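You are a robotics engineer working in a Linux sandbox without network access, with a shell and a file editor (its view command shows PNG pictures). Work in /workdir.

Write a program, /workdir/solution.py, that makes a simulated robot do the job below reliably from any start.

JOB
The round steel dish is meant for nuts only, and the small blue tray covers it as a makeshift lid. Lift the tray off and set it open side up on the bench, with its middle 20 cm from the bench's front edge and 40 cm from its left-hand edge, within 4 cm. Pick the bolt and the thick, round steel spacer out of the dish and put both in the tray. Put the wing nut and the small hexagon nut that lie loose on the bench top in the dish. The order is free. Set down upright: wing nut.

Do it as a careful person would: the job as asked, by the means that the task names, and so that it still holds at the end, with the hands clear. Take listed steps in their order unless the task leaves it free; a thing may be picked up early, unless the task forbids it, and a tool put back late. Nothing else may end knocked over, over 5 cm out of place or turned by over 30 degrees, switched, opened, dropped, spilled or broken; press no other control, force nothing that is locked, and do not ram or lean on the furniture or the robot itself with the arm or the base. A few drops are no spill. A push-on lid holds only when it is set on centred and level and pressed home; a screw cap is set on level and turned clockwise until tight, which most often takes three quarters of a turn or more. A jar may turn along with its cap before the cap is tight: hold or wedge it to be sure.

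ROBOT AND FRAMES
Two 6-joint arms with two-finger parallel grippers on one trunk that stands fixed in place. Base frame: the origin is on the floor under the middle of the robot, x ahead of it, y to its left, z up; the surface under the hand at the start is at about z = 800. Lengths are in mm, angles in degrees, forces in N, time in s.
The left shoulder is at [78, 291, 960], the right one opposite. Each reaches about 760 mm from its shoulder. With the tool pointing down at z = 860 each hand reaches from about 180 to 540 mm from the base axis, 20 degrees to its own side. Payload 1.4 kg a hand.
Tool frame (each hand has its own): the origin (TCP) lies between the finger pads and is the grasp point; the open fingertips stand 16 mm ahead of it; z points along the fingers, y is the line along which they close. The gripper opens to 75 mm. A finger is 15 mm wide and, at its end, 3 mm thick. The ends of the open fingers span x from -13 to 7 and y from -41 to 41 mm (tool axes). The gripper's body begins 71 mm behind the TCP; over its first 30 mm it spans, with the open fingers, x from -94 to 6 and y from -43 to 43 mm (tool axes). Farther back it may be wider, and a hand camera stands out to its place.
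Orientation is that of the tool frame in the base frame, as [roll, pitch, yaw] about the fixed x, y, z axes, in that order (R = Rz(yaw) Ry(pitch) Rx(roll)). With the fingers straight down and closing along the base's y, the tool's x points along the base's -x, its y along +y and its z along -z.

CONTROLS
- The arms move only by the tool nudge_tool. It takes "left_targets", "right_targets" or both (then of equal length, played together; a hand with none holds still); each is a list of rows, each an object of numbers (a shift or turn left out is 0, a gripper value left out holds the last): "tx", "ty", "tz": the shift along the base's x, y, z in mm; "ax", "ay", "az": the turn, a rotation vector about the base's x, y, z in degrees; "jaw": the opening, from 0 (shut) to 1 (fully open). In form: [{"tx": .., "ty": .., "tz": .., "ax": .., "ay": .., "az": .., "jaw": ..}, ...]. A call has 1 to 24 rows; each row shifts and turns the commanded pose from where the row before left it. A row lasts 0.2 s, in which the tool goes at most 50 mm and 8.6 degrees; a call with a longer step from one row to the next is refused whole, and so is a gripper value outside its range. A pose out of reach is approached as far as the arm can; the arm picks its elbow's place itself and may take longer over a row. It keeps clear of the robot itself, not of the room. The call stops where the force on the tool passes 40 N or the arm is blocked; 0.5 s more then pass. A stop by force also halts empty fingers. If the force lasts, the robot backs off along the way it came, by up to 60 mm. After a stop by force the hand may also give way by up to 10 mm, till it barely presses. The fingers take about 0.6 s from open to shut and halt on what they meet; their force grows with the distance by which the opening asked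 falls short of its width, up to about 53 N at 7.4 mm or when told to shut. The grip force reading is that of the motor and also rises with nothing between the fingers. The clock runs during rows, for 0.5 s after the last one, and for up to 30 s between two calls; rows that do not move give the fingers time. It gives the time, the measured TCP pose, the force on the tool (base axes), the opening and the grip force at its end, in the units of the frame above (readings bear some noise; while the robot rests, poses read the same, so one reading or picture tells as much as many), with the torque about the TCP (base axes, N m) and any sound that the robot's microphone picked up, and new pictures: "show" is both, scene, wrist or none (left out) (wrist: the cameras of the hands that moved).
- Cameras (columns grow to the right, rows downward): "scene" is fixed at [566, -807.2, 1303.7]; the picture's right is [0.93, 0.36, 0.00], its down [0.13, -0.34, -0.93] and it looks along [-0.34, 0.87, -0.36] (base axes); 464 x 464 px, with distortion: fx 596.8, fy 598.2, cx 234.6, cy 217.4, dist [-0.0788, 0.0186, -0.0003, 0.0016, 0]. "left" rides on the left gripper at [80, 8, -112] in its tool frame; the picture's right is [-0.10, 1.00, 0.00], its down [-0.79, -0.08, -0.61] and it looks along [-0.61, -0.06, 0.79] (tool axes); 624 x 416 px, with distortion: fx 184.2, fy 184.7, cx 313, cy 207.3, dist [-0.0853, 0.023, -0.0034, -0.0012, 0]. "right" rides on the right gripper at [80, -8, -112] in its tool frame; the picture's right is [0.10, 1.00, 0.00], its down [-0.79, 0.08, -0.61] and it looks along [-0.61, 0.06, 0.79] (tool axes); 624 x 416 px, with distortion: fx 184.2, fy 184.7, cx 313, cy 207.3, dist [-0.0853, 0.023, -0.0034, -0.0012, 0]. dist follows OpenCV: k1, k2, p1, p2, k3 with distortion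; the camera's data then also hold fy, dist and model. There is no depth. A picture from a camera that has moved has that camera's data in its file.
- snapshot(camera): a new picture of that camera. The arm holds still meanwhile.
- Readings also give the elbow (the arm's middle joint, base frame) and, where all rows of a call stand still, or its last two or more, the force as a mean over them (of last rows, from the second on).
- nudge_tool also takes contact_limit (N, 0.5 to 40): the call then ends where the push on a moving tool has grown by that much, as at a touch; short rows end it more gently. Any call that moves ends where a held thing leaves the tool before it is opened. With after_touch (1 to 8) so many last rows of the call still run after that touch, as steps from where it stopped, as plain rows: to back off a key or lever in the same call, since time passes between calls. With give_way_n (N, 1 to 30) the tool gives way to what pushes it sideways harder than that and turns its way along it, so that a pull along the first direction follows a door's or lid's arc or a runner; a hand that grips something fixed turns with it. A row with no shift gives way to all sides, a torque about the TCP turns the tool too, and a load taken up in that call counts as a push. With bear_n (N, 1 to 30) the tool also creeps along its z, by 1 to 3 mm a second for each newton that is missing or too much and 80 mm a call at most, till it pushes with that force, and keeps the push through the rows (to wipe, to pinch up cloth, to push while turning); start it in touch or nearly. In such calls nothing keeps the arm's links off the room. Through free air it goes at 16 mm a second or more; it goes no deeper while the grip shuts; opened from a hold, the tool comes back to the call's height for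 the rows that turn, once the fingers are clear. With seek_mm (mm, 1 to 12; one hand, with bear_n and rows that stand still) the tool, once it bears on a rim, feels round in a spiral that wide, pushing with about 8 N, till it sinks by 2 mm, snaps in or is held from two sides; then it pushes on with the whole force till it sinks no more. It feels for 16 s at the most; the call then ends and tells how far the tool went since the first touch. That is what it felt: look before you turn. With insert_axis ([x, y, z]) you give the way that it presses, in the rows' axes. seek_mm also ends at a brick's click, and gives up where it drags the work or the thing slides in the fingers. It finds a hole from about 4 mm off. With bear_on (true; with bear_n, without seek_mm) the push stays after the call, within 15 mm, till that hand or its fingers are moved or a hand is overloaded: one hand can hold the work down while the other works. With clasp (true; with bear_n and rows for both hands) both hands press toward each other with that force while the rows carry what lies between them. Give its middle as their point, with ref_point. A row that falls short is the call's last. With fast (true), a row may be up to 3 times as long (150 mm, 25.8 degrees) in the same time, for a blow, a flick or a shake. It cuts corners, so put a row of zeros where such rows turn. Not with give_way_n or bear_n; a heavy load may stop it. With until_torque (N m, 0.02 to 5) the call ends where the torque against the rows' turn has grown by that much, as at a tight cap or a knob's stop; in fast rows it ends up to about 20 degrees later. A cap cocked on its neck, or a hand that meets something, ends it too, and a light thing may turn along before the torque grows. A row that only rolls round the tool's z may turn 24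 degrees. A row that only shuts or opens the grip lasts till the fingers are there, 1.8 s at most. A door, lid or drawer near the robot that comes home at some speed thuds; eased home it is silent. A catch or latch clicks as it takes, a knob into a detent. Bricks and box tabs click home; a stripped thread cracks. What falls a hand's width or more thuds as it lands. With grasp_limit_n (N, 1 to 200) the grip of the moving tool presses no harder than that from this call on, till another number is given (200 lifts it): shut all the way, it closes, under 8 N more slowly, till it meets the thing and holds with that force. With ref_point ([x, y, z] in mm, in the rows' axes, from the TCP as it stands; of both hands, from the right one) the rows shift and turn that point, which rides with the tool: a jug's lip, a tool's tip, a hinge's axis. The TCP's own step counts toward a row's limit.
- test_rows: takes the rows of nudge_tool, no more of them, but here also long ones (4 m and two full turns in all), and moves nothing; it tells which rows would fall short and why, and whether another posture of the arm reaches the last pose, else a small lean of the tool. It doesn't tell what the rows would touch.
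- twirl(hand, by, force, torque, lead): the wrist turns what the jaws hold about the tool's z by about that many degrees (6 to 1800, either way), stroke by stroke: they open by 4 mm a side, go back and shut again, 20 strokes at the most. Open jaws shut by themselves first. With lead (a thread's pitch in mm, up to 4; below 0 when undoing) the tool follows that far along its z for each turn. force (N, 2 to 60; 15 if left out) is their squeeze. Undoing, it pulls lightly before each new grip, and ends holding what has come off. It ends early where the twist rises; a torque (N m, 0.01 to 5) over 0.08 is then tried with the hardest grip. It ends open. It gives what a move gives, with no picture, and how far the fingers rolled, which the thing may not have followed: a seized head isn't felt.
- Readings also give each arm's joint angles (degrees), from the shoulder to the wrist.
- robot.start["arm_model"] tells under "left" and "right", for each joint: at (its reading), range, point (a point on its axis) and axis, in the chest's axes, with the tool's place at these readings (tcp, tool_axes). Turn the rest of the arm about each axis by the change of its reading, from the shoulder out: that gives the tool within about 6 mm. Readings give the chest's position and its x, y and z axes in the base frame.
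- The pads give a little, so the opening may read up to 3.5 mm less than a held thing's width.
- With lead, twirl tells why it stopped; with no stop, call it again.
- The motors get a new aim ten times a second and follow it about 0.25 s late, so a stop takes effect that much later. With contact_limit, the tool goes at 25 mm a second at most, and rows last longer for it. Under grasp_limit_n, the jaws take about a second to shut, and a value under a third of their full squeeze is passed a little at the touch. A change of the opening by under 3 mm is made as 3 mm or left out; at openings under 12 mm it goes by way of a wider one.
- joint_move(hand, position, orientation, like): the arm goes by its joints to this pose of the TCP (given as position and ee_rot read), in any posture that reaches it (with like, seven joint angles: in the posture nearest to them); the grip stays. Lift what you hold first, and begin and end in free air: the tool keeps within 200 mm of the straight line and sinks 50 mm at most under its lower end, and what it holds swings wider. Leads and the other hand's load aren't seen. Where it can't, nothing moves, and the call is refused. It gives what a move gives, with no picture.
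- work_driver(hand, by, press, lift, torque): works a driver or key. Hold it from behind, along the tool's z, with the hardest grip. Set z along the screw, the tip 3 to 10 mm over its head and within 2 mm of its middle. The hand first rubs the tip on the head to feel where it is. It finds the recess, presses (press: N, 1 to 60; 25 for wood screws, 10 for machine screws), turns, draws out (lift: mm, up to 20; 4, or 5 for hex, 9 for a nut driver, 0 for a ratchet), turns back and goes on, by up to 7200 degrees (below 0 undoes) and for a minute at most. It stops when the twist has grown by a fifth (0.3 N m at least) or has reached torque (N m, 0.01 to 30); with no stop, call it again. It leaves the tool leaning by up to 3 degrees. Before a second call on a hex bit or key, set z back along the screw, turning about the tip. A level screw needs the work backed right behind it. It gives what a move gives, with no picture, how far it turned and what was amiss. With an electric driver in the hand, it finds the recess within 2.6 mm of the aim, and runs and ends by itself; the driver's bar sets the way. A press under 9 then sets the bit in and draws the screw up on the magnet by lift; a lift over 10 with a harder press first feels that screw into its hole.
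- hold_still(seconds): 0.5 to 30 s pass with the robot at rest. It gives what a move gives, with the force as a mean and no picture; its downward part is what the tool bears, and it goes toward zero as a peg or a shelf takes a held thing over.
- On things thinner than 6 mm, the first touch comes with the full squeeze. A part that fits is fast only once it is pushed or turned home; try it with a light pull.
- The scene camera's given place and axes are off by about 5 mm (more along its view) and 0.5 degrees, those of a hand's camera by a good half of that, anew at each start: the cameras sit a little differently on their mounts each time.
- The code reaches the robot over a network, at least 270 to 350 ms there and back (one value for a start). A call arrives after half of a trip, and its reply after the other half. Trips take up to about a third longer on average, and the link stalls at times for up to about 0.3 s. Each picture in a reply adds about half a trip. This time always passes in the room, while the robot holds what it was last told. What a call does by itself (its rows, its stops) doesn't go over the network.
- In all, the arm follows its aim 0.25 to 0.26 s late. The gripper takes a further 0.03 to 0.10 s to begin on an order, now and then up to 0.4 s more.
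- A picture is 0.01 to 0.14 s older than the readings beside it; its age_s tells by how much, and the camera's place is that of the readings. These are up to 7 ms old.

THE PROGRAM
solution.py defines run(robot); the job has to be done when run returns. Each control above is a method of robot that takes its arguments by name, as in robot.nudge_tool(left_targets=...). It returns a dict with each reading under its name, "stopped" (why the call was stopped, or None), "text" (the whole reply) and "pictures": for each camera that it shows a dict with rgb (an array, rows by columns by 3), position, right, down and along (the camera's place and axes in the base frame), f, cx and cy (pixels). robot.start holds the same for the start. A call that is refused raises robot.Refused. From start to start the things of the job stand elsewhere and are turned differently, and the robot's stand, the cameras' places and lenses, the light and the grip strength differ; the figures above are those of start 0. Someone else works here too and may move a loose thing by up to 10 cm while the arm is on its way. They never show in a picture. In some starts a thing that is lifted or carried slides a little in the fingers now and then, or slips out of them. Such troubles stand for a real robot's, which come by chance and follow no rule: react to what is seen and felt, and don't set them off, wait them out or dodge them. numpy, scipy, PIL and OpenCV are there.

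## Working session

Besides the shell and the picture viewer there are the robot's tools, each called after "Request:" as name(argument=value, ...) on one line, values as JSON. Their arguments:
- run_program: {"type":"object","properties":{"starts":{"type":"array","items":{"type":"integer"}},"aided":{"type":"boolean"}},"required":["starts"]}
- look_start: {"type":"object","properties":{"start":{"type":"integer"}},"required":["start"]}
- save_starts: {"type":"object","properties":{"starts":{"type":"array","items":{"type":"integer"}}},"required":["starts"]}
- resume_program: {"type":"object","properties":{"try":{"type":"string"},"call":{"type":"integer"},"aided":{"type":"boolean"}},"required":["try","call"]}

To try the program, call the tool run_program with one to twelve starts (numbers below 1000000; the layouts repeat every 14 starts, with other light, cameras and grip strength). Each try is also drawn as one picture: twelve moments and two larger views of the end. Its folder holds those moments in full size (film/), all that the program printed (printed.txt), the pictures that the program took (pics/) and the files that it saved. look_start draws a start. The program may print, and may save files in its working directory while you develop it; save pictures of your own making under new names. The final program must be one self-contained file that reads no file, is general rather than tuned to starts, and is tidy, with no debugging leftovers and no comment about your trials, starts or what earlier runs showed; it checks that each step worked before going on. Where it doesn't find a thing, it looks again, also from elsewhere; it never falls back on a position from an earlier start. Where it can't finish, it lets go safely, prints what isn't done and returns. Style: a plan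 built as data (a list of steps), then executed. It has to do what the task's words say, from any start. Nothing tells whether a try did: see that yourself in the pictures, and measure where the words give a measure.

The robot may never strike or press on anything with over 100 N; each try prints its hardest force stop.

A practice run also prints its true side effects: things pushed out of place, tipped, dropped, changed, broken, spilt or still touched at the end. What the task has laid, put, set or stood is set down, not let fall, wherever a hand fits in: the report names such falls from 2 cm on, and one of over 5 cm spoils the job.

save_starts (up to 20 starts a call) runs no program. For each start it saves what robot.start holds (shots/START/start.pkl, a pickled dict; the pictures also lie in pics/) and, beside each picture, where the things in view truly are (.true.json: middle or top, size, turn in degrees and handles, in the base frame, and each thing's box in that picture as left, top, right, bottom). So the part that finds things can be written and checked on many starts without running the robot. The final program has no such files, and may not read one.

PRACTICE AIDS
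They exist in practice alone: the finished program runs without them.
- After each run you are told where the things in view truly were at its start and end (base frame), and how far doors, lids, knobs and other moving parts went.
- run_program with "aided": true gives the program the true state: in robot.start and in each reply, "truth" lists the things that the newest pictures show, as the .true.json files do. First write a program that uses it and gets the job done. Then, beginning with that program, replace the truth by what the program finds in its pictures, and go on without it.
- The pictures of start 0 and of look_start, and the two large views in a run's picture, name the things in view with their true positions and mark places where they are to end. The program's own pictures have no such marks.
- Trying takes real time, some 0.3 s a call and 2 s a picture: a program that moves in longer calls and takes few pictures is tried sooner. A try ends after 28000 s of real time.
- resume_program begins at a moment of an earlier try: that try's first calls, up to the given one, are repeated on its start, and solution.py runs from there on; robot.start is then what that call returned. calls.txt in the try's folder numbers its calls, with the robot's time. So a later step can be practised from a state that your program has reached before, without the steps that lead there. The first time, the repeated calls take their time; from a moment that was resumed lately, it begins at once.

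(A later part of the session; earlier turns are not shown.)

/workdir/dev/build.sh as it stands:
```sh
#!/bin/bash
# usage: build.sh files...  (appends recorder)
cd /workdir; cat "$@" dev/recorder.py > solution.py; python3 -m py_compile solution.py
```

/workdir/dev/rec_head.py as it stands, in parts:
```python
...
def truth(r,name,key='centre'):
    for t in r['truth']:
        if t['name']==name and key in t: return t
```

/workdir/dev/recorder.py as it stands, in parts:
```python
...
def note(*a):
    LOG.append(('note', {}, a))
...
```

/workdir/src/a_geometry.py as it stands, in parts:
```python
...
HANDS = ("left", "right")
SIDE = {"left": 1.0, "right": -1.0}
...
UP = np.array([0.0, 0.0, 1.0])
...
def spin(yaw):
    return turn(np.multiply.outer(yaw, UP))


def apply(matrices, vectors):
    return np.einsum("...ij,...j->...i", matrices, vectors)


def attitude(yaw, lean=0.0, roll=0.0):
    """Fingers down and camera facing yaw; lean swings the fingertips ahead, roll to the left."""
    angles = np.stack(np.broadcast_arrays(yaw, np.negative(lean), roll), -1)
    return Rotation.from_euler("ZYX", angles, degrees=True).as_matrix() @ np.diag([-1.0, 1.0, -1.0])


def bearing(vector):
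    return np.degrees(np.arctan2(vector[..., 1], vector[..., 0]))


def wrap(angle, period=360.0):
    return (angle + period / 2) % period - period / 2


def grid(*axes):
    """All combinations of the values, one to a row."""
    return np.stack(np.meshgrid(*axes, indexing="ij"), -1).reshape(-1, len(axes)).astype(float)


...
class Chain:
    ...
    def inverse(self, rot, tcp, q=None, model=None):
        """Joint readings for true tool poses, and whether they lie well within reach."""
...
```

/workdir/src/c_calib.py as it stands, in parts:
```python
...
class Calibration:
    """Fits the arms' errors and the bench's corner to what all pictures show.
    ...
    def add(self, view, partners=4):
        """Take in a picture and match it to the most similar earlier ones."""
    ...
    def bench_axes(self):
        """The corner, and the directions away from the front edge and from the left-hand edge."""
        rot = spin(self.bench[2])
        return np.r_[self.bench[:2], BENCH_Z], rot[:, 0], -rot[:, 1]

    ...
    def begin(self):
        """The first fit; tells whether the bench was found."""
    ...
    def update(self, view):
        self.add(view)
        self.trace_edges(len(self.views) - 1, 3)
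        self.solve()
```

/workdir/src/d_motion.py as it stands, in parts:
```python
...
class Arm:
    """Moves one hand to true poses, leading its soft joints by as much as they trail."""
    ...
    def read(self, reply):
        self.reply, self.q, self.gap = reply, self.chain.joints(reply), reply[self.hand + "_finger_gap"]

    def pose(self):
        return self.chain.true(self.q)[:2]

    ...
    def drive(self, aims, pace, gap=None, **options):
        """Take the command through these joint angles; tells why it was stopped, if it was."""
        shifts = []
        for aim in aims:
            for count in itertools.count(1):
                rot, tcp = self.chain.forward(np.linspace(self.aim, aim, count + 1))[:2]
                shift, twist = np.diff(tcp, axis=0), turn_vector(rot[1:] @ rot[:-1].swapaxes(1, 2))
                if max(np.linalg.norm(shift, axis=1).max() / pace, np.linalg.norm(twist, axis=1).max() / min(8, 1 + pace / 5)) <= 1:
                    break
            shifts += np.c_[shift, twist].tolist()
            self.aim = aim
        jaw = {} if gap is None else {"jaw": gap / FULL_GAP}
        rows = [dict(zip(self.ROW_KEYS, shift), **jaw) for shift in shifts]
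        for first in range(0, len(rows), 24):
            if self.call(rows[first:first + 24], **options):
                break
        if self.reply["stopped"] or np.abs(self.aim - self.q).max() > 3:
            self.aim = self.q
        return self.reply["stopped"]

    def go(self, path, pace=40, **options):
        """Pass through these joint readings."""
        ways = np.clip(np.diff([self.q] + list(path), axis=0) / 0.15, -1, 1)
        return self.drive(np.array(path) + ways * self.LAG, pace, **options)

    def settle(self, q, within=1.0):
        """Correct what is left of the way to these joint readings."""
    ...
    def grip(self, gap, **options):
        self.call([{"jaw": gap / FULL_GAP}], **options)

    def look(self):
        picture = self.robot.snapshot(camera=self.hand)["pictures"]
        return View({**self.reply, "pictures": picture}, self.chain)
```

```bash
cd /workdir; python3 - <<'E'
s=open('src/d_motion.py').read()
s=s.replace('''        if self.reply["stopped"] or np.abs(self.aim - self.q).max() > 3:
            self.aim = self.q
''','''        if self.reply["stopped"]:
            self.aim = self.q
''')
s=s.replace('''    def go(self, path, pace=40, **options):
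        """Pass through these joint readings."""
        ways = np.clip(np.diff([self.q] + list(path), axis=0) / 0.15, -1, 1)
        return self.drive(np.array(path) + ways * self.LAG, pace, **options)
''','''    def go(self, path, pace=40, free=True, **options):
        """Pass through these joint readings. In free air, what the arm misses shows where its command is."""
        leads = np.clip(np.diff([self.q] + list(path), axis=0) / 0.15, -1, 1) * self.LAG
        stopped = self.drive(np.array(path) + leads, pace, **options)
        if free and not stopped:
            excess = self.aim - self.q - leads[-1]
            self.aim = self.aim - excess * (1.0 if np.abs(excess).max() > 1.5 else 0.25)
        return stopped
''')
open('src/d_motion.py','w').write(s)
E
cat > dev/exp2.py <<'E'
SURVEY=[(280,-20,990,20,0),(260,-30,970,30,0),(380,-25,930,-70,0),(380,-25,930,60,0),(500,-20,930,0,25),(260,-25,930,25,0)]
def polar(arm,r,az,z,yaw,lean):
    s=SIDE[arm.hand];p=arm.chain.points[0]*[1,1,0]+spin(az*s)[:,0]*r+z*UP
    return arm.chain.inverse(attitude((az+yaw)*s,lean),p,None,arm.chain.forward)[0]
def run(robot):
    arms={h:Arm(robot,h) for h in HANDS};cal=Calibration([a.chain for a in arms.values()])
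    park={h:polar(a,270,25,990,0,0) for h,a in arms.items()}
    for a in arms.values():a.go([park[a.hand]])
    for a in arms.values():
        for s in SURVEY:
            q=polar(a,*s);a.go([q]);cal.add(a.look(),12)
        a.go([polar(a,*SURVEY[0]),park[a.hand]])
    cal.begin()
    corner,back,right=cal.bench_axes()
    T=lambda n:robot.truth[(n,True)]
    top=robot.truth[('workbench top',False)]['top'];C=np.array([top[0]-260,top[1]+300,800.]);G=np.c_[back,-right,UP]
    W=lambda p:corner+G@(np.array(p,float)-C)
    print('bench',cal.bench-np.r_[C[:2],0])
    def Q(a,tip,yaw,lean):
        R=attitude(yaw,lean);tip=np.array(tip,float)
        return a.chain.inverse(R,tip-apply(R,np.array([0,0,16.])))
    last=[None]
    def move(name,src,yaws,dst,dyaws,gap,width,hands=HANDS,limit=200):
        best=None
        for h in hands:
            a=arms[h]
            c=grid(yaws,np.arange(0,36,5),dyaws)
            ok=np.ones(len(c),bool)
            for dz in(0,50):
                ok&=Q(a,np.tile(src+dz*UP,(len(c),1)),c[:,0],c[:,1])[1]
                ok&=Q(a,np.array([dst(d)+dz*UP for d in c[:,2]]),c[:,0]+c[:,2],c[:,1])[1]
            cost=c[:,1]+0.1*np.abs(wrap(c[:,0]-bearing(src-a.chain.points[0])))+0.05*np.abs(c[:,2])+1e6*~ok
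            if best is None or cost.min()<best[0]:best=(cost.min(),a,c[cost.argmin()])
        cost,a,(yaw,lean,dy)=best;print(name,a.hand,best[0],best[2])
        if cost>1e5:return
        if last[0] not in(None,a):last[0].go([park[last[0].hand]])
        last[0]=a;d=dst(dy)
        def look(tag):
            note(name,tag);v=a.look()
            if 'open' in tag:cal.update(v)
            print('   ',tag,a.pose()[1]+a.pose()[0][:,2]*16,a.gap,a.reply[a.hand+'_gripper_force'],a.reply[a.hand+'_contact_force'],a.reply['stopped'])
        def high(p,y):
            for l in range(int(lean),60,5):
                q,ok=Q(a,p*[1,1,0]+915*UP,y,l)
                if ok:return q
        a.go([high(src,yaw)],gap=75);look('open high')
        a.go([Q(a,src+45*UP,yaw,lean)[0]],20);look('open low')
        q=Q(a,src+22*UP,yaw,lean)[0];a.go([q],12,gap=gap);a.settle(q);look('hover')
        q=Q(a,src,yaw,lean)[0];a.go([q],6,free=False);look('down')
        a.grip(0,grasp_limit_n=limit);look('shut')
        a.go([Q(a,src+50*UP,yaw,lean)[0]],10);look('lifted')
        a.go([Q(a,d*[1,1,0]+(src[2]+50)*UP,yaw+dy,lean)[0]],20);look('carried')
        q=Q(a,d+15*UP,yaw+dy,lean)[0];a.go([q],10);a.settle(q)
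        a.go([Q(a,d-2*UP,yaw+dy,lean)[0]],5,free=False);look('set')
        a.grip(width+14);a.go([Q(a,d+50*UP,yaw+dy,lean)[0]],10);look('left')
        a.go([high(d,yaw+dy)],gap=75);look('open after')
    tray=np.array(T('fuse tray')['centre']);goal=corner+200*back+400*right
    off=np.array([-33.,0,0])
    move('tray',W(tray*[1,1,0]+off+849*UP),[90,-90],lambda d:goal+spin(d)@off+7*UP,[0,-15,15],30,3)
    print(T('fuse tray'))
    for h,a in arms.items():
        if last[0] is not a:last[0].go([park[last[0].hand]])
        last[0]=a
        for r,z,l in((90,950,10),(40,910,20)):
            b=bearing(tray-a.chain.points[0]);q,ok=Q(a,W(tray*[1,1,0]+z*UP)-r*spin(b)[:,0],b,l)
            if ok:a.go([q]);note('dish','open');cal.update(a.look())
    t=T('fuse tray');tc=W(t['centre'])*[1,1,0];ax=spin(t['yaw'])[:,0]
    b=T('bolt');print(b)
    move('bolt',W(b['centre'])*[1,1,0]+816*UP,b['yaw']+np.array([0,180]),lambda d:tc+ax*22+805*UP,wrap(t['yaw']-b['yaw']+np.array([0,180])),36,12)
    b=T('steel spacer');print(b)
    move('spacer',W(b['centre'])*[1,1,0]+817*UP,np.arange(-120,120,15),lambda d:tc-ax*32+806*UP,[0,-30,30],42,22)
    dc=W(tray)*[1,1,0]
    b=T('nut');print(b)
    move('nut',W(b['centre'])*[1,1,0]+801.5*UP,b['yaw']+np.arange(-180,180,60),lambda d:dc+[0,-22,815.5],[0,-30,30],36,16,['left'])
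    b=T('wing nut');print(b)
    move('wing',W(b['centre'])*[1,1,0]+801.5*UP,b['yaw']+np.array([0,180]),lambda d:dc+[0,18,815.5],[0,-30,30],32,12,['left'])
    last[0].go([park[last[0].hand]])
E
dev/build.sh src/a_geometry.py src/b_view.py src/c_calib.py src/d_motion.py dev/exp2.py
```

```text
(no output)
```

Request:
run_program(starts=[2], aided=true)

```text
start 2: the program ran to its end; ended at 251 s after 178 calls; force stops 0; side effects: none; picture: runs/005_start2/film.png
truly, at the start (base frame, mm): fuse tray middle [424.0, 20.0, 850.0], turned -90.0 degrees; workbench top top [500.0, -40.0, 800.0], turned -90.0 degrees; fuse tray top [424.0, 20.0, 845.0], turned -90.0 degrees; wing nut middle [316.0, 159.0, 810.0], turned 37.0 degrees; nut dish top [424.0, 20.0, 814.0], turned -90.0 degrees; nut middle [368.0, 199.0, 804.0], turned 146.0 degrees; steel parts dish middle [424.0, 20.0, 821.0], turned -90.0 degrees; insulating tape middle [524.0, 190.0, 809.0], turned -90.0 degrees; flat screwdriver middle [589.0, 10.0, 815.0], turned -94.0 degrees; sponge middle [550.0, -350.0, 816.0]; cross screwdriver middle [644.0, 0.0, 815.0], turned -82.0 degrees
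truly, at the end (base frame, mm): fuse tray middle [451.0, -147.0, 808.0], turned -90.0 degrees; workbench top top [500.0, -40.0, 800.0], turned -90.0 degrees; bolt middle [452.0, -168.0, 813.0], turned -90.0 degrees; fuse tray top [451.0, -147.0, 803.0], turned -90.0 degrees; steel spacer middle [458.0, 33.0, 821.0], turned -90.0 degrees; wing nut middle [425.0, 35.0, 824.0], turned 39.0 degrees; nut dish top [424.0, 20.0, 814.0], turned -90.0 degrees; nut middle [415.0, -2.0, 818.0], turned 146.0 degrees; sponge middle [550.0, -350.0, 816.0]; mains lead plug middle [583.0, -450.0, 825.0], turned -90.0 degrees; insulating tape middle [524.0, 190.0, 809.0], turned -90.0 degrees; bench socket knob middle [620.0, -525.0, 832.0], turned to 45.0 degrees (shut -45.0, open 45.0); spare breaker middle [718.0, 420.0, 1065.0], turned -90.0 degrees; spare breaker middle [718.0, 480.0, 1065.0], turned -90.0 degrees; steel parts dish middle [424.0, 20.0, 821.0], turned -90.0 degrees; spare breaker middle [718.0, 540.0, 1065.0], turned -90.0 degrees
truly, parts that move: third spare breaker switch turns from 0 (shut) to 76 (open) degrees: -0 at the start, -0 to -0 on the way, -0 at the end; second spare breaker switch turns from 0 (shut) to 76 (open) degrees: -0 at the start, -0 to -0 on the way, -0 at the end; bench socket knob turns from -45 (shut) to 45 (open) degrees: 45 at the start, 45 to 45 on the way, 45 at the end; top left parts cabinet drawer slides from 0 (shut) to 125 (open) mm: 0 at the start, 0 to 0 on the way, 0 at the end; fan start button slides from 0 (shut) to 4 (open) mm: -0 at the start, -0 to -0 on the way, -0 at the end; fan stop button slides from 0 (shut) to 4 (open) mm: -0 at the start, -0 to -0 on the way, -0 at the end; heater dial turns from 0 (shut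) to 270 (open) degrees: 0 at the start, 0 to 0 on the way, 0 at the end
entre': [424.0, -10.0, 821.0], 'size': [22.0, 21.0, 15.0], 'yaw': -90.0, 'tilt': 0, 'foot_top_z': [814.0, 829.0]}
spacer right 5.702287190649386 [45.  5.  0.]
    open high [425.87 -14.14 916.56] 75.0 0.1 [1.4, 2.1, 1.6] None
    open low [427.68 -13.53 865.5 ] 75.0 0.1 [-6.8, -3.9, -0.8] None
    hover [426.24 -12.62 840.27] 42.0 0.1 [-8.0, -6.7, -0.9] None
    down [427.57 -13.56 821.19] 42.0 0.0 [-3.3, -3.0, 1.4] None
    shut [426.21 -14.88 816.23] 0.0 45.4 [-2.6, -1.9, 1.0] None
    lifted [425.3  -14.37 863.8 ] 0.0 45.2 [0.9, 0.2, -1.1] None
    carried [ 443.92 -111.03  866.57] 0.0 45.0 [10.1, 5.5, 0.4] None
    set [ 442.32 -110.64  804.53] 0.0 46.0 [-2.9, -1.7, 0.7] None
    left [ 443.03 -111.52  854.31] 36.0 0.0 [-4.7, -1.0, -2.1] None
    open after [ 443.12 -109.72  915.69] 75.0 0.0 [-1.1, -1.5, -2.3] None
{'name': 'nut', 'centre': [368.0, 199.0, 804.0], 'size': [19.0, 16.0, 8.0], 'yaw': 146.0, 'tilt': 0, 'foot_top_z': [800.0, 808.0]}
nut left 1.532239513129241 [-34.   0.   0.]
    open high [370.59 193.77 915.35] 75.0 0.0 [-0.1, 0.6, 0.9] None
    open low [369.76 195.46 847.58] 75.0 0.0 [1.2, -1.1, 2.0] None
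    hover [370.44 194.83 823.22] 36.0 0.0 [-1.1, 1.3, 0.6] None
    down [371.57 194.95 801.65] 36.0 0.1 [-0.1, -0.3, 2.2] None
    shut [371.27 195.05 801.26] 15.1 59.1 [-0.7, 0.0, 2.6] None
    lifted [372.41 194.7  850.99] 15.1 59.2 [-0.4, 0.3, -1.9] None
    carried [425.77  -7.59 852.28] 15.1 59.0 [-9.5, 7.4, -2.0] None
    set [424.56  -6.06 815.76] 15.1 59.1 [7.5, -5.6, 4.1] None
    left [443.9  -21.35 862.75] 30.2 0.1 [-9.3, 9.3, -4.2] None
    open after [434.38 -15.43 921.19] 75.0 0.0 [6.8, -5.1, 0.8] None
{'name': 'wing nut', 'centre': [316.0, 159.0, 810.0], 'size': [38.0, 12.0, 19.0], 'yaw': 37.0, 'tilt': 0, 'foot_top_z': [800.0, 819.0]}
wing left 6.624964630609284 [37.  0.  0.]
    open high [291.97 174.31 912.59] 75.0 0.0 [4.5, -0.8, 1.7] None
    open low [317.09 153.85 846.04] 75.0 0.0 [-0.5, 1.3, 2.1] None
    hover [319.15 154.55 823.64] 32.2 0.1 [0.6, 1.3, -3.2] None
    down [317.64 155.5  801.2 ] 32.2 0.0 [-0.2, 0.1, 1.3] None
    shut [317.73 155.71 800.73] 11.4 58.5 [-0.6, 0.0, 1.4] None
    lifted [318.37 155.53 851.23] 11.4 59.4 [-0.1, -0.2, -3.6] None
    carried [425.47  34.16 852.46] 11.4 59.0 [-7.5, 5.3, -0.3] None
    set [426.39  34.12 816.21] 11.4 58.6 [0.7, 0.5, 3.6] None
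    left [425.73  34.39 862.53] 26.5 0.1 [1.3, -1.0, -2.3] None
    open after [427.43  33.97 920.32] 75.0 0.2 [-3.8, 2.0, -2.5] None
```

```bash
cd /workdir; head -40 runs/005_start2/printed.txt | cut -c1-220; cat > dev/sheet.py <<'E'
import sys,pickle,cv2,numpy as np
# sheet.py run name [crop scale]
L=pickle.load(open(f'runs/{sys.argv[1]}/log.pkl','rb'));names=sys.argv[2].split(',')
x0,x1,y0,y1,sc,cols=eval(sys.argv[3]) if len(sys.argv)>3 else (190,440,130,330,2,4)
tag=None;ims=[]
for i,(n,k,r) in enumerate(L):
    if n=='note':tag=r
    if n=='snapshot' and tag and tag[0] in names:
        im=list(r['pictures'].values())[0]['rgb'][y0:y1,x0:x1,::-1]
        im=cv2.resize(np.ascontiguousarray(im),None,fx=sc,fy=sc,interpolation=cv2.INTER_CUBIC)
        cv2.putText(im,f'{i} '+' '.join(map(str,tag)),(4,16),0,0.55,(0,255,255),1);ims.append(im)
while len(ims)%cols:ims.append(ims[0]*0)
cv2.imwrite('view/sheet.png',np.vstack([np.hstack(ims[i:i+cols]) for i in range(0,len(ims),cols)]))
E
python3 dev/sheet.py 005_start2 tray,dish "(160,470,90,340,1.5,4)"
```

```text
bench [ 3.09 -3.45 -0.24]
tray right 14.652413927168467 [90. 10.  0.]
    open high [390.04  16.18 912.89] 75.0 0.1 [-6.9, -6.0, -2.6] None
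    open low [392.46  16.69 895.69] 75.0 0.0 [3.8, 4.0, 2.1] None
    hover [391.88  14.49 870.07] 30.6 0.0 [1.8, 3.0, 1.6] None
    down [393.35  15.85 848.59] 30.6 0.0 [0.9, -1.1, 1.4] None
    shut [393.68  16.18 848.63] 2.0 59.1 [2.5, 1.8, 3.0] None
    lifted [392.19  16.08 896.11] 2.0 58.6 [6.8, 6.4, 1.7] None
    carried [ 409.14 -144.19  897.76] 2.0 59.3 [6.5, 3.3, 1.2] None
    set [ 408.39 -144.01  806.17] 2.0 59.4 [0.3, 1.0, 3.1] None
    left [ 408.27 -143.15  856.28] 16.9 0.2 [-3.5, -2.5, -2.8] None
    open after [ 408.98 -145.77  916.11] 74.6 0.1 [-0.7, 0.0, -1.6] None
{'name': 'fuse tray', 'centre': [442.0, -138.0, 808.0], 'size': [130.0, 70.0, 16.0], 'yaw': -89.0, 'tilt': 0, 'foot_top_z': [800.0, 816.0]}
{'name': 'bolt', 'centre': [424.0, 40.0, 823.0], 'size': [58.0, 20.0, 17.0], 'yaw': -90.0, 'tilt': 0, 'foot_top_z': [814.0, 831.0]}
bolt right 19.79871028801845 [90. 15.  1.]
    open high [425.05  35.18 916.3 ] 74.6 0.0 [-5.1, -3.9, -2.7] None
    open low [428.25  35.56 860.41] 74.6 0.1 [-6.0, -4.0, -0.5] None
    hover [425.99  36.13 837.73] 35.6 0.1 [-4.0, -3.8, -0.4] None
    down [428.5   35.23 816.68] 35.6 0.0 [-10.0, -6.7, 0.4] None
    shut [427.25  35.94 816.74] 8.3 58.9 [-5.6, -4.0, 1.1] None
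    lifted [426.09  35.99 861.99] 8.3 59.1 [-6.1, -5.0, -2.9] None
    carried [ 445.24 -165.09  867.28] 8.5 59.1 [7.1, 2.3, -0.1] None
    set [ 443.11 -163.89  805.64] 8.5 59.4 [-3.6, -1.4, 1.2] None
    left [ 446.67 -163.42  858.64] 26.4 0.1 [7.1, 1.7, -0.4] None
    open after [ 443.3  -164.99  917.  ] 75.0 0.0 [-1.2, -0.9, -2.0] None
{'name': 'steel spacer', 'centre': [424.0, -10.0, 821.0], 'size': [22.0, 21.0, 15.0], 'yaw': -90.0, 'tilt': 0, 'foot_top_z': [814.0, 829.0]}
spacer right 5.702287190649386 [45.  5.  0.]
    open high [425.87 -14.14 916.56] 75.0 0.1 [1.4, 2.1, 1.6] None
    open low [427.68 -13.53 865.5 ] 75.0 0.1 [-6.8, -3.9, -0.8] None
    hover [426.24 -12.62 840.27] 42.0 0.1 [-8.0, -6.7, -0.9] None
    down [427.57 -13.56 821.19] 42.0 0.0 [-3.3, -3.0, 1.4] None
    shut [426.21 -14.88 816.23] 0.0 45.4 [-2.6, -1.9, 1.0] None
    lifted [425.3  -14.37 863.8 ] 0.0 45.2 [0.9, 0.2, -1.1] None
    carried [ 443.92 -111.03  866.57] 0.0 45.0 [10.1, 5.5, 0.4] None
    set [ 442.32 -110.64  804.53] 0.0 46.0 [-2.9, -1.7, 0.7] None
    left [ 443.03 -111.52  854.31] 36.0 0.0 [-4.7, -1.0, -2.1] None
    open after [ 443.12 -109.72  915.69] 75.0 0.0 [-1.1, -1.5, -2.3] None
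{'name': 'nut', 'centre': [368.0, 199.0, 804.0], 'size': [19.0, 16.0, 8.0], 'yaw': 146.0, 'tilt': 0, 'foot_top_z': [800.0, 808.0]}
nut left 1.532239513129241 [-34.   0.   0.]
    open high [370.59 193.77 915.35] 75.0 0.0 [-0.1, 0.6, 0.9] None
```

View /workdir/view/sheet.png

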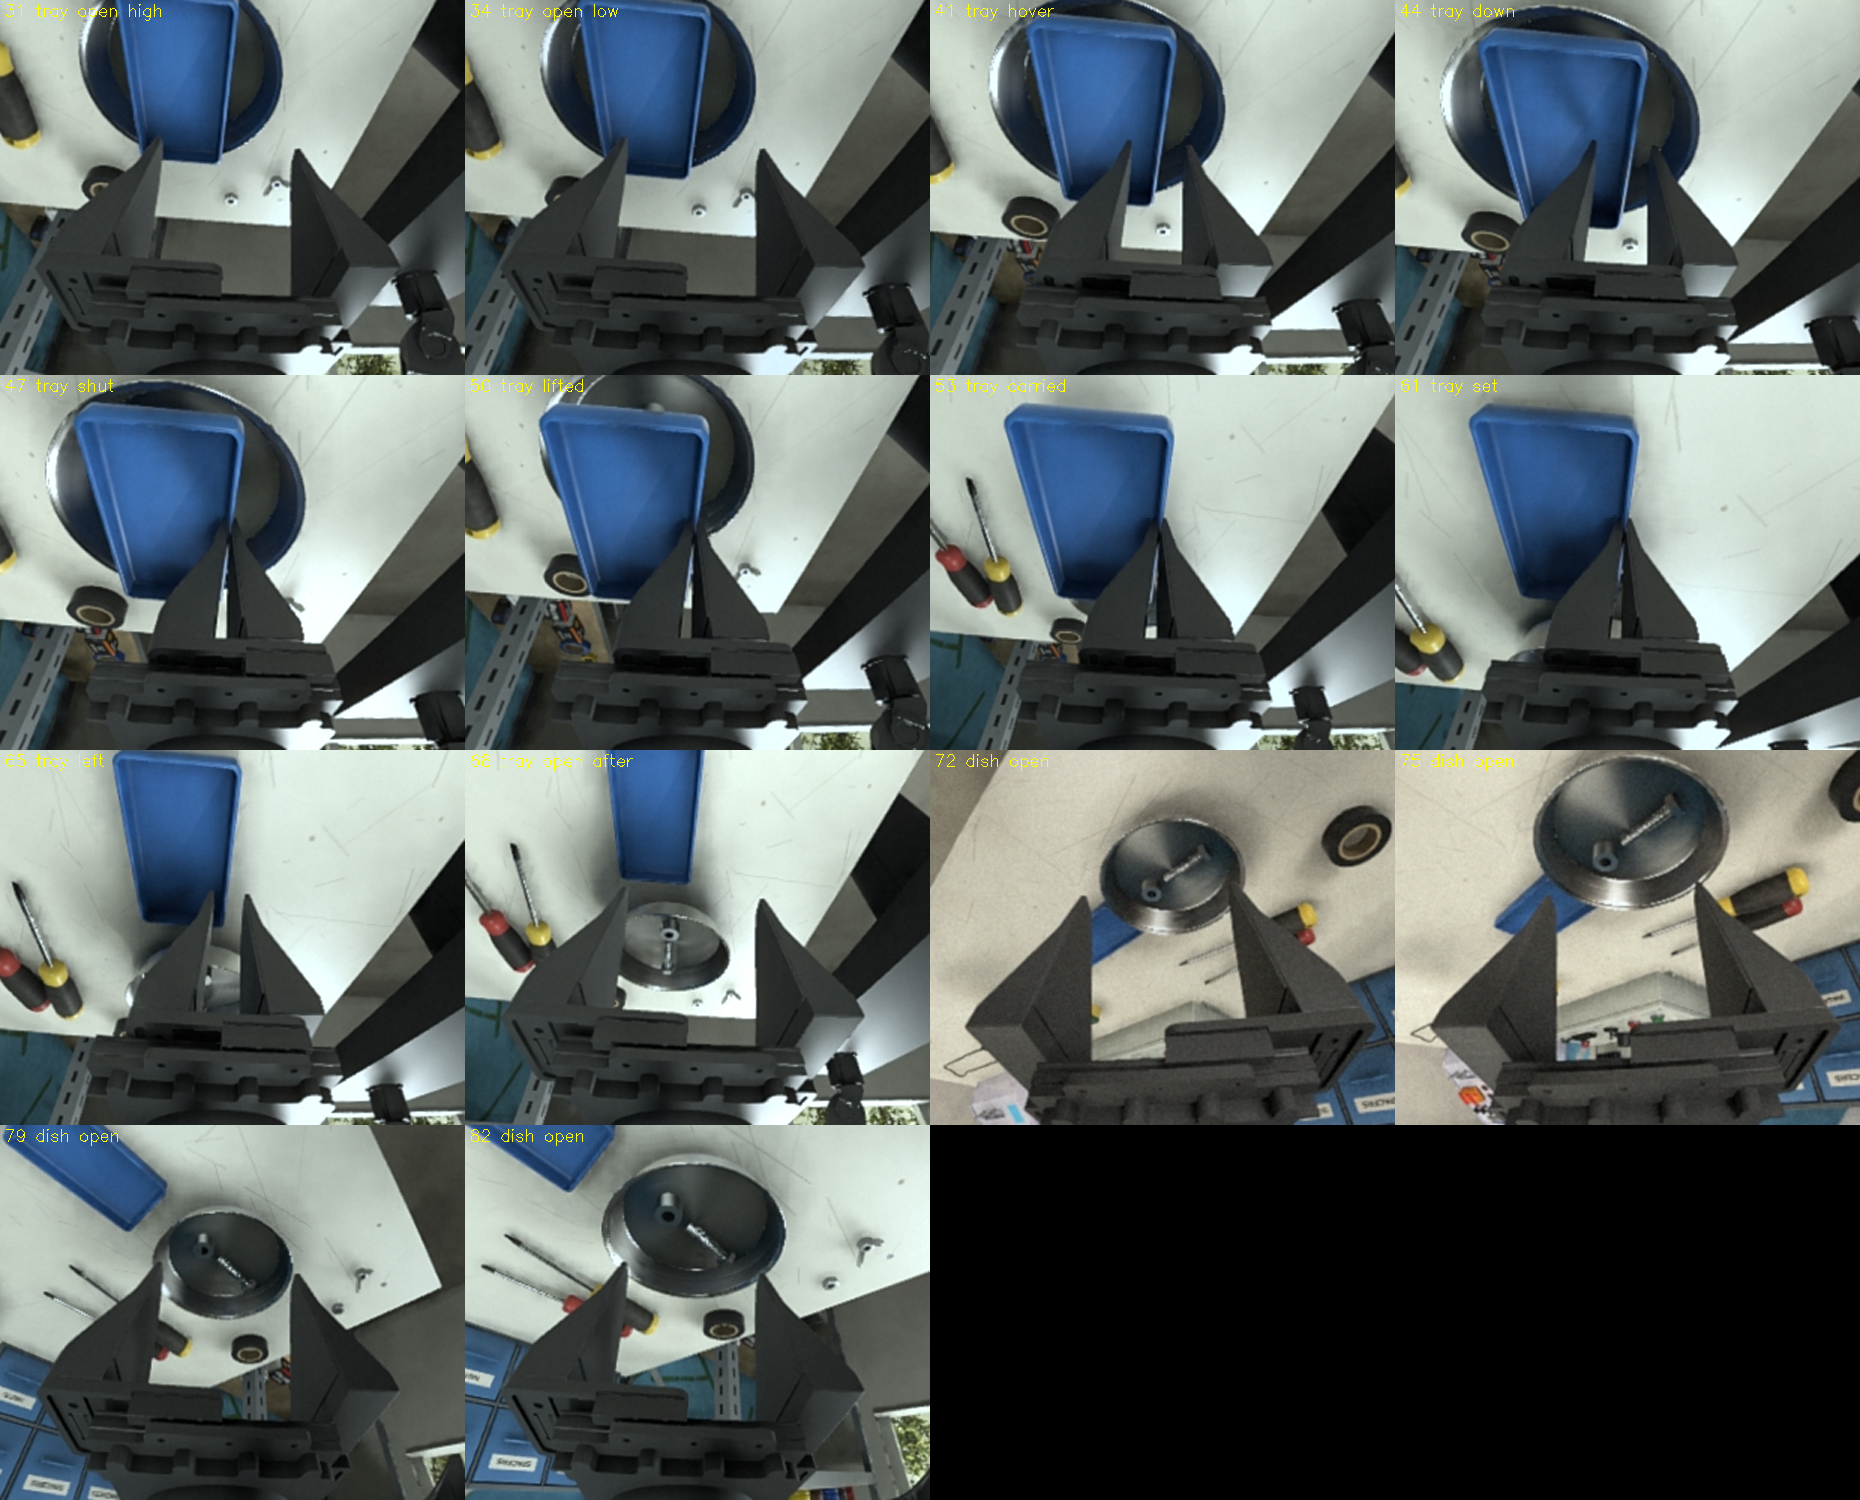

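```bash
cd /workdir; python3 dev/sheet.py 005_start2 bolt,spacer "(220,410,120,280,2,5)"; python3 - <<'E'
import pickle
L=pickle.load(open('/workdir/runs/005_start2/log.pkl','rb'))
last={}
for i,(n,k,r) in enumerate(L):
    if n=='note': tag=r; continue
    for t in r.get('truth',[]):
        if 'centre' in t and t['name'] in('steel spacer','fuse tray','bolt','nut','wing nut'):
            v=(t['centre'],t['yaw'],t['tilt'])
            if last.get(t['name'])!=v: print(i,n,tag if i>30 else '',t['name'],v)
            last[t['name']]=v
for i in range(196,215):
    n,k,r=L[i]
    if n=='nudge_tool': print(i,len(k['left_targets']),k['left_targets'][0],r['left_position'],r['left_ee_rot'],r['left_joint angles'])
    elif n=='note':print(r)
E
```

```text
0 start  fuse tray ([424.0, 20.0, 850.0], -90.0, 0)
0 start  wing nut ([316.0, 159.0, 810.0], 37.0, 0)
0 start  nut ([368.0, 199.0, 804.0], 146.0, 0)
12 snapshot  bolt ([424.0, 40.0, 823.0], -90.0, 0)
45 nudge_tool ('tray', 'down') fuse tray ([427.0, 20.0, 850.0], -90.0, 0)
48 nudge_tool ('tray', 'shut') fuse tray ([425.0, 21.0, 896.0], -89.0, 1)
50 snapshot ('tray', 'lifted') steel spacer ([424.0, -10.0, 821.0], -90.0, 0)
51 nudge_tool ('tray', 'lifted') fuse tray ([442.0, -138.0, 900.0], -89.0, 1)
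54 nudge_tool ('tray', 'carried') fuse tray ([441.0, -138.0, 825.0], -89.0, 1)
55 nudge_tool ('tray', 'carried') fuse tray ([441.0, -139.0, 822.0], -89.0, 1)
56 nudge_tool ('tray', 'carried') fuse tray ([442.0, -138.0, 822.0], -89.0, 1)
57 nudge_tool ('tray', 'carried') fuse tray ([442.0, -138.0, 825.0], -89.0, 1)
58 nudge_tool ('tray', 'carried') fuse tray ([444.0, -138.0, 825.0], -89.0, 1)
59 nudge_tool ('tray', 'carried') fuse tray ([442.0, -138.0, 809.0], -89.0, 1)
62 nudge_tool ('tray', 'set') fuse tray ([442.0, -138.0, 808.0], -89.0, 0)
95 nudge_tool ('bolt', 'down') bolt ([427.0, 40.0, 823.0], -91.0, 0)
98 nudge_tool ('bolt', 'shut') bolt ([426.0, 40.0, 868.0], -91.0, 0)
101 nudge_tool ('bolt', 'lifted') bolt ([444.0, -158.0, 874.0], -90.0, 1)
104 nudge_tool ('bolt', 'carried') bolt ([443.0, -159.0, 828.0], -90.0, 1)
105 nudge_tool ('bolt', 'carried') bolt ([443.0, -158.0, 827.0], -90.0, 1)
106 nudge_tool ('bolt', 'carried') bolt ([446.0, -158.0, 828.0], -90.0, 1)
107 nudge_tool ('bolt', 'carried') bolt ([443.0, -158.0, 828.0], -90.0, 1)
108 nudge_tool ('bolt', 'carried') bolt ([444.0, -158.0, 828.0], -90.0, 1)
109 nudge_tool ('bolt', 'carried') bolt ([443.0, -158.0, 813.0], -90.0, 1)
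112 nudge_tool ('bolt', 'set') bolt ([443.0, -158.0, 813.0], -90.0, 0)
122 nudge_tool ('spacer', 'open high') steel spacer ([450.0, 36.0, 822.0], -91.0, 0)
124 snapshot ('spacer', 'open low') steel spacer ([451.0, 37.0, 821.0], -91.0, 0)
150 nudge_tool ('spacer', 'set') fuse tray ([451.0, -147.0, 808.0], -90.0, 0)
150 nudge_tool ('spacer', 'set') bolt ([452.0, -168.0, 813.0], -90.0, 0)
174 nudge_tool ('nut', 'down') nut ([365.0, 195.0, 804.0], 146.0, 0)
177 nudge_tool ('nut', 'shut') nut ([366.0, 195.0, 852.0], 146.0, 0)
180 nudge_tool ('nut', 'lifted') nut ([416.0, -3.0, 854.0], 147.0, 0)
183 nudge_tool ('nut', 'carried') nut ([415.0, -2.0, 828.0], 147.0, 1)
184 nudge_tool ('nut', 'carried') nut ([415.0, -2.0, 830.0], 147.0, 1)
185 nudge_tool ('nut', 'carried') nut ([419.0, -4.0, 835.0], 146.0, 0)
186 nudge_tool ('nut', 'carried') nut ([417.0, -3.0, 831.0], 146.0, 1)
187 nudge_tool ('nut', 'carried') nut ([415.0, -2.0, 833.0], 146.0, 1)
188 nudge_tool ('nut', 'carried') nut ([415.0, -2.0, 818.0], 146.0, 1)
191 nudge_tool ('nut', 'set') nut ([415.0, -2.0, 818.0], 146.0, 0)
212 nudge_tool ('wing', 'down') wing nut ([318.0, 156.0, 810.0], 38.0, 1)
215 nudge_tool ('wing', 'shut') wing nut ([319.0, 155.0, 859.0], 38.0, 1)
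218 nudge_tool ('wing', 'lifted') wing nut ([427.0, 36.0, 860.0], 38.0, 1)
220 snapshot ('wing', 'carried') wing nut ([427.0, 35.0, 860.0], 38.0, 1)
221 nudge_tool ('wing', 'carried') wing nut ([426.0, 36.0, 838.0], 38.0, 1)
222 nudge_tool ('wing', 'carried') steel spacer ([454.0, 37.0, 821.0], -90.0, 0)
222 nudge_tool ('wing', 'carried') wing nut ([426.0, 36.0, 824.0], 38.0, 1)
225 nudge_tool ('wing', 'set') steel spacer ([458.0, 33.0, 822.0], -90.0, 0)
225 nudge_tool ('wing', 'set') wing nut ([425.0, 35.0, 824.0], 39.0, 0)
226 nudge_tool ('wing', 'set') steel spacer ([458.0, 33.0, 821.0], -90.0, 0)
('nut', 'open after')
198 9 {'tx': -3.3382032566198063, 'ty': 19.045537965719973, 'tz': 6.245803132292394, 'ax': -0.5955134983152, 'ay': 1.7375904176605874, 'az': 7.681719342447073, 'jaw': 1.0} [291.1, 165.5, 931.1] [-175.5, -5.4, -145.8] [18.3, 4.6, 0.0, 112.3, 62.8, 83.0, 52.7]
('wing', 'open high')
201 4 {'tx': 7.107018866352462, 'ty': -5.530673795790364, 'tz': -17.75341776690368, 'ax': 1.4215131066167235, 'ay': -1.3838934922215544, 'az': 0.020922247179639596} [314.4, 140.7, 866.1] [-174.9, 2.1, -145.1] [24.3, 11.2, 0.0, 118.9, 44.5, 89.2, 59.2]
('wing', 'open low')
204 2 {'tx': 0.34084081233214647, 'ty': 0.4774193570234786, 'tz': -11.793335470587408, 'ax': 0.09871069618892168, 'ay': -0.13259823052061795, 'az': -0.15903075402512817, 'jaw': 0.4266666666666667} [314.2, 141.5, 843.9] [-174.9, 2.5, -145.1] [24.4, 13.3, 0.0, 122.0, 39.1, 89.5, 59.2]
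205 1 {'tx': 3.9512967973097943, 'ty': -0.18844834859700654, 'tz': 1.6159908954024331, 'ax': 0.1308606021972999, 'ay': -0.42357944096806677, 'az': 0.045020719394165395} [314.6, 143.2, 841.8] [-175.5, 2.8, -145.4] [24.5, 13.8, 0.0, 121.9, 39.0, 90.1, 58.9]
206 1 {'tx': 2.323511124824506, 'ty': -3.9666195227135574, 'tz': 7.561422681947306, 'ax': -1.4017835162180154, 'ay': -1.0139069254069768, 'az': 0.3455274873679164} [316.3, 141.3, 843.8] [-174.9, 2.7, -145.2] [24.4, 13.6, 0.0, 121.5, 39.1, 89.7, 59.1]
('wing', 'hover')
209 6 {'tx': -0.7886482666852999, 'ty': 0.6311964513121779, 'tz': -5.2700195000420536, 'ax': 0.21245690632337558, 'ay': 0.23778090935886562, 'az': -0.021262507945726674} [314.7, 142.2, 821.3] [-175.1, 2.8, -145.2] [24.5, 16.3, 0.0, 124.2, 33.9, 89.9, 59.2]
('wing', 'down')
212 1 {'jaw': 0.0} [314.8, 142.4, 820.8] [-175.2, 2.8, -145.2] [24.5, 16.3, 0.0, 124.2, 33.8, 89.9, 59.2]
('wing', 'shut')
```

View /workdir/view/sheet.png

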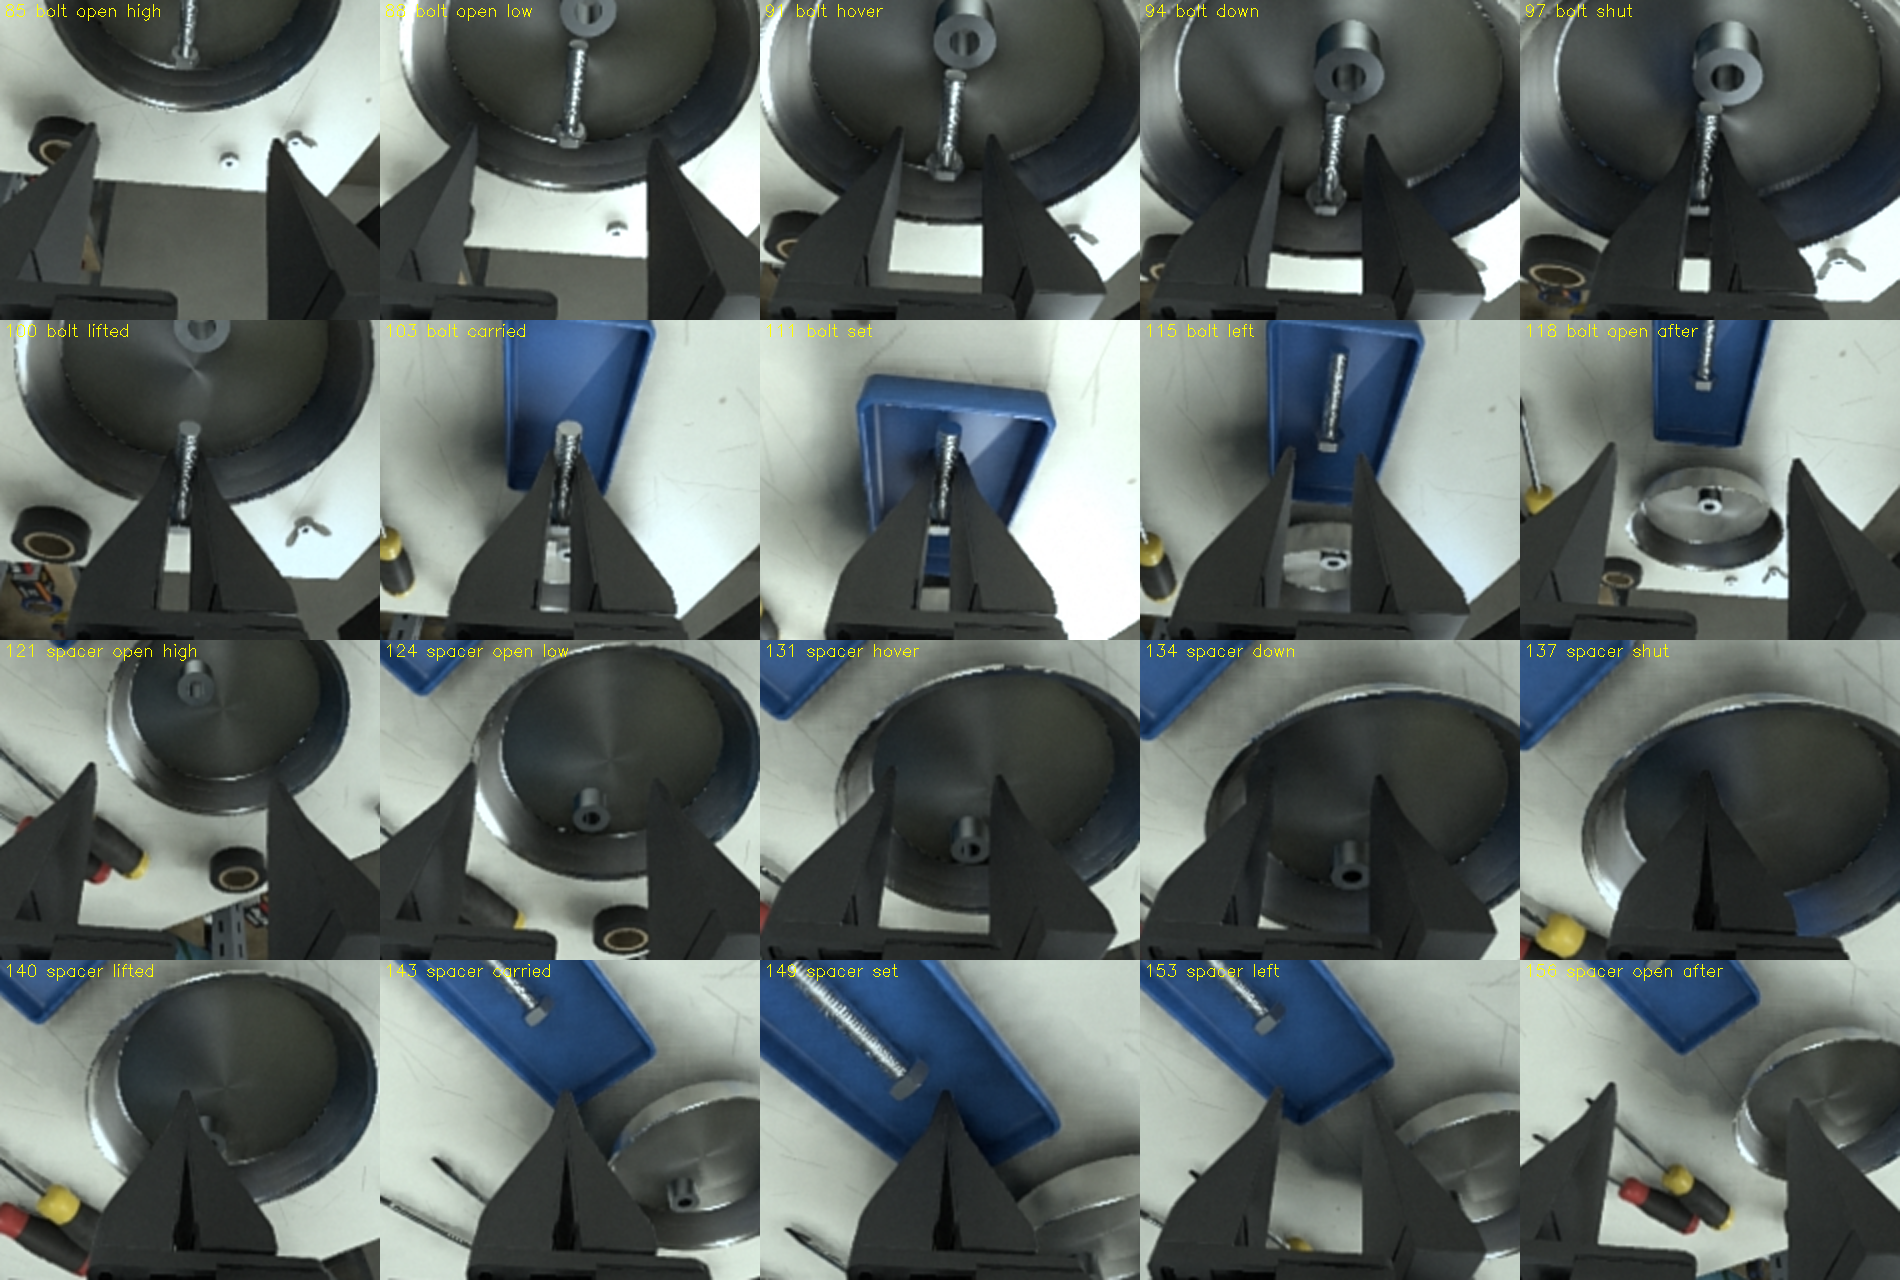

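```bash
cd /workdir; python3 dev/sheet.py 005_start2 nut,wing "(220,410,80,240,2,5)"; python3 - <<'E'
import pickle,numpy as np
L=pickle.load(open('/workdir/runs/005_start2/log.pkl','rb'))
for i in range(176,199):
    n,k,r=L[i]
    if n=='nudge_tool':
        S=np.array([[t.get(x,0) for x in('tx','ty','tz','ax','ay','az')] for t in k['left_targets']]).sum(0)
        print(i,len(k['left_targets']),S.round(1),r['left_position'],r['left_ee_rot'],r['left_joint angles'],r['time_s'],r['text'].split('\n')[-1][:80])
    elif n=='note':print(r)
E
```

```text
177 7 [ 3.8 -2.2 59.4 -0.2 -1.4 -0. ] [371.8, 181.1, 870.0] [179.0, 6.9, 143.8] [22.4, 20.5, 0.0, 104.9, 47.6, 89.3, -13.7] 197.8 chest axes: [[1.0, 0.0, 0.0], [0.0, 1.0, 0.0], [0.0, 0.0, 1.0]]
('nut', 'lifted')
180 13 [  44.7 -209.    -5.6   -1.5    2.5   -0. ] [418.7, -28.6, 873.6] [-178.3, 6.9, 144.2] [41.6, 60.2, 0.0, 37.7, 75.1, 89.1, 5.8] 202.0 chest axes: [[1.0, 0.0, 0.0], [0.0, 1.0, 0.0], [0.0, 0.0, 1.0]]
('nut', 'carried')
183 2 [  3.9   2.1 -14.5  -0.2  -1.1  -0.3] [419.3, -25.5, 847.7] [-178.8, 6.1, 144.4] [41.4, 60.7, 0.0, 42.7, 70.5, 89.4, 5.8] 203.8 chest axes: [[1.0, 0.0, 0.0], [0.0, 1.0, 0.0], [0.0, 0.0, 1.0]]
184 1 [-1.  -4.3  5.2 -1.  -0.2 -0.5] [417.8, -26.9, 850.5] [-178.6, 6.3, 144.1] [41.6, 60.2, 0.0, 43.0, 70.5, 89.2, 5.7] 205.0 chest axes: [[1.0, 0.0, 0.0], [0.0, 1.0, 0.0], [0.0, 0.0, 1.0]]
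185 1 [ 2.4  1.8 -3.9  0.4 -0.   0.5] [421.5, -28.5, 855.5] [-178.8, 7.4, 144.1] [41.6, 60.0, 0.0, 42.1, 70.5, 89.5, 5.7] 206.0 chest axes: [[1.0, 0.0, 0.0], [0.0, 1.0, 0.0], [0.0, 0.0, 1.0]]
186 2 [-5.3  2.5 -9.6  1.   1.6  0.1] [419.6, -27.5, 850.2] [-178.6, 6.6, 144.2] [41.5, 60.3, 0.0, 42.8, 70.2, 89.2, 5.7] 207.3 chest axes: [[1.0, 0.0, 0.0], [0.0, 1.0, 0.0], [0.0, 0.0, 1.0]]
187 1 [ 1.5 -0.9  9.3 -0.5 -0.9 -0.2] [417.8, -25.9, 852.6] [-178.7, 6.2, 144.1] [41.6, 60.1, 0.0, 42.6, 70.9, 89.3, 5.7] 208.3 chest axes: [[1.0, 0.0, 0.0], [0.0, 1.0, 0.0], [0.0, 0.0, 1.0]]
188 6 [ -0.6   0.4 -26.7   0.5   0.7   0.2] [417.8, -27.5, 836.7] [-178.7, 6.1, 144.0] [41.7, 60.8, 0.0, 44.9, 68.1, 89.3, 5.7] 210.4 chest axes: [[1.0, 0.0, 0.0001], [0.0, 1.0, 0.0], [-0.0001, 0.0, 1.0]]
('nut', 'set')
191 1 [0 0 0 0 0 0] [417.7, -26.8, 833.8] [-178.7, 6.1, 144.1] [41.6, 60.7, 0.0, 45.8, 67.3, 89.3, 5.7] 212.2 chest axes: [[1.0, 0.0, 0.0], [0.0, 1.0, 0.0], [0.0, 0.0, 1.0]]
192 6 [ 1.1  0.4 55.  -0.1 -0.2 -0.1] [436.3, -42.1, 886.6] [-178.1, 12.0, 144.2] [41.5, 62.0, 0.0, 31.0, 74.8, 89.3, 5.6] 214.2 chest axes: [[1.0, 0.0, 0.0], [0.0, 1.0, 0.0], [0.0, 0.0, 1.0]]
('nut', 'left')
195 2 [-20.4  15.   58.6   0.5  -0.8   0.3] [426.1, -34.6, 944.2] [-178.2, 15.0, 144.5] [41.8, 54.0, 0.0, 33.1, 77.7, 89.9, 6.1] 216.0 chest axes: [[1.0, 0.0, 0.0], [0.0, 1.0, 0.0], [0.0, 0.0, 1.0]]
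('nut', 'open after')
198 9 [-108.6  176.1  -10.4   -4.4   13.3   69.9] [291.1, 165.5, 931.1] [-175.5, -5.4, -145.8] [18.3, 4.6, 0.0, 112.3, 62.8, 83.0, 52.7] 219.5 chest axes: [[1.0, 0.0, 0.0], [0.0, 1.0, 0.0], [0.0, 0.0, 1.0]]
```

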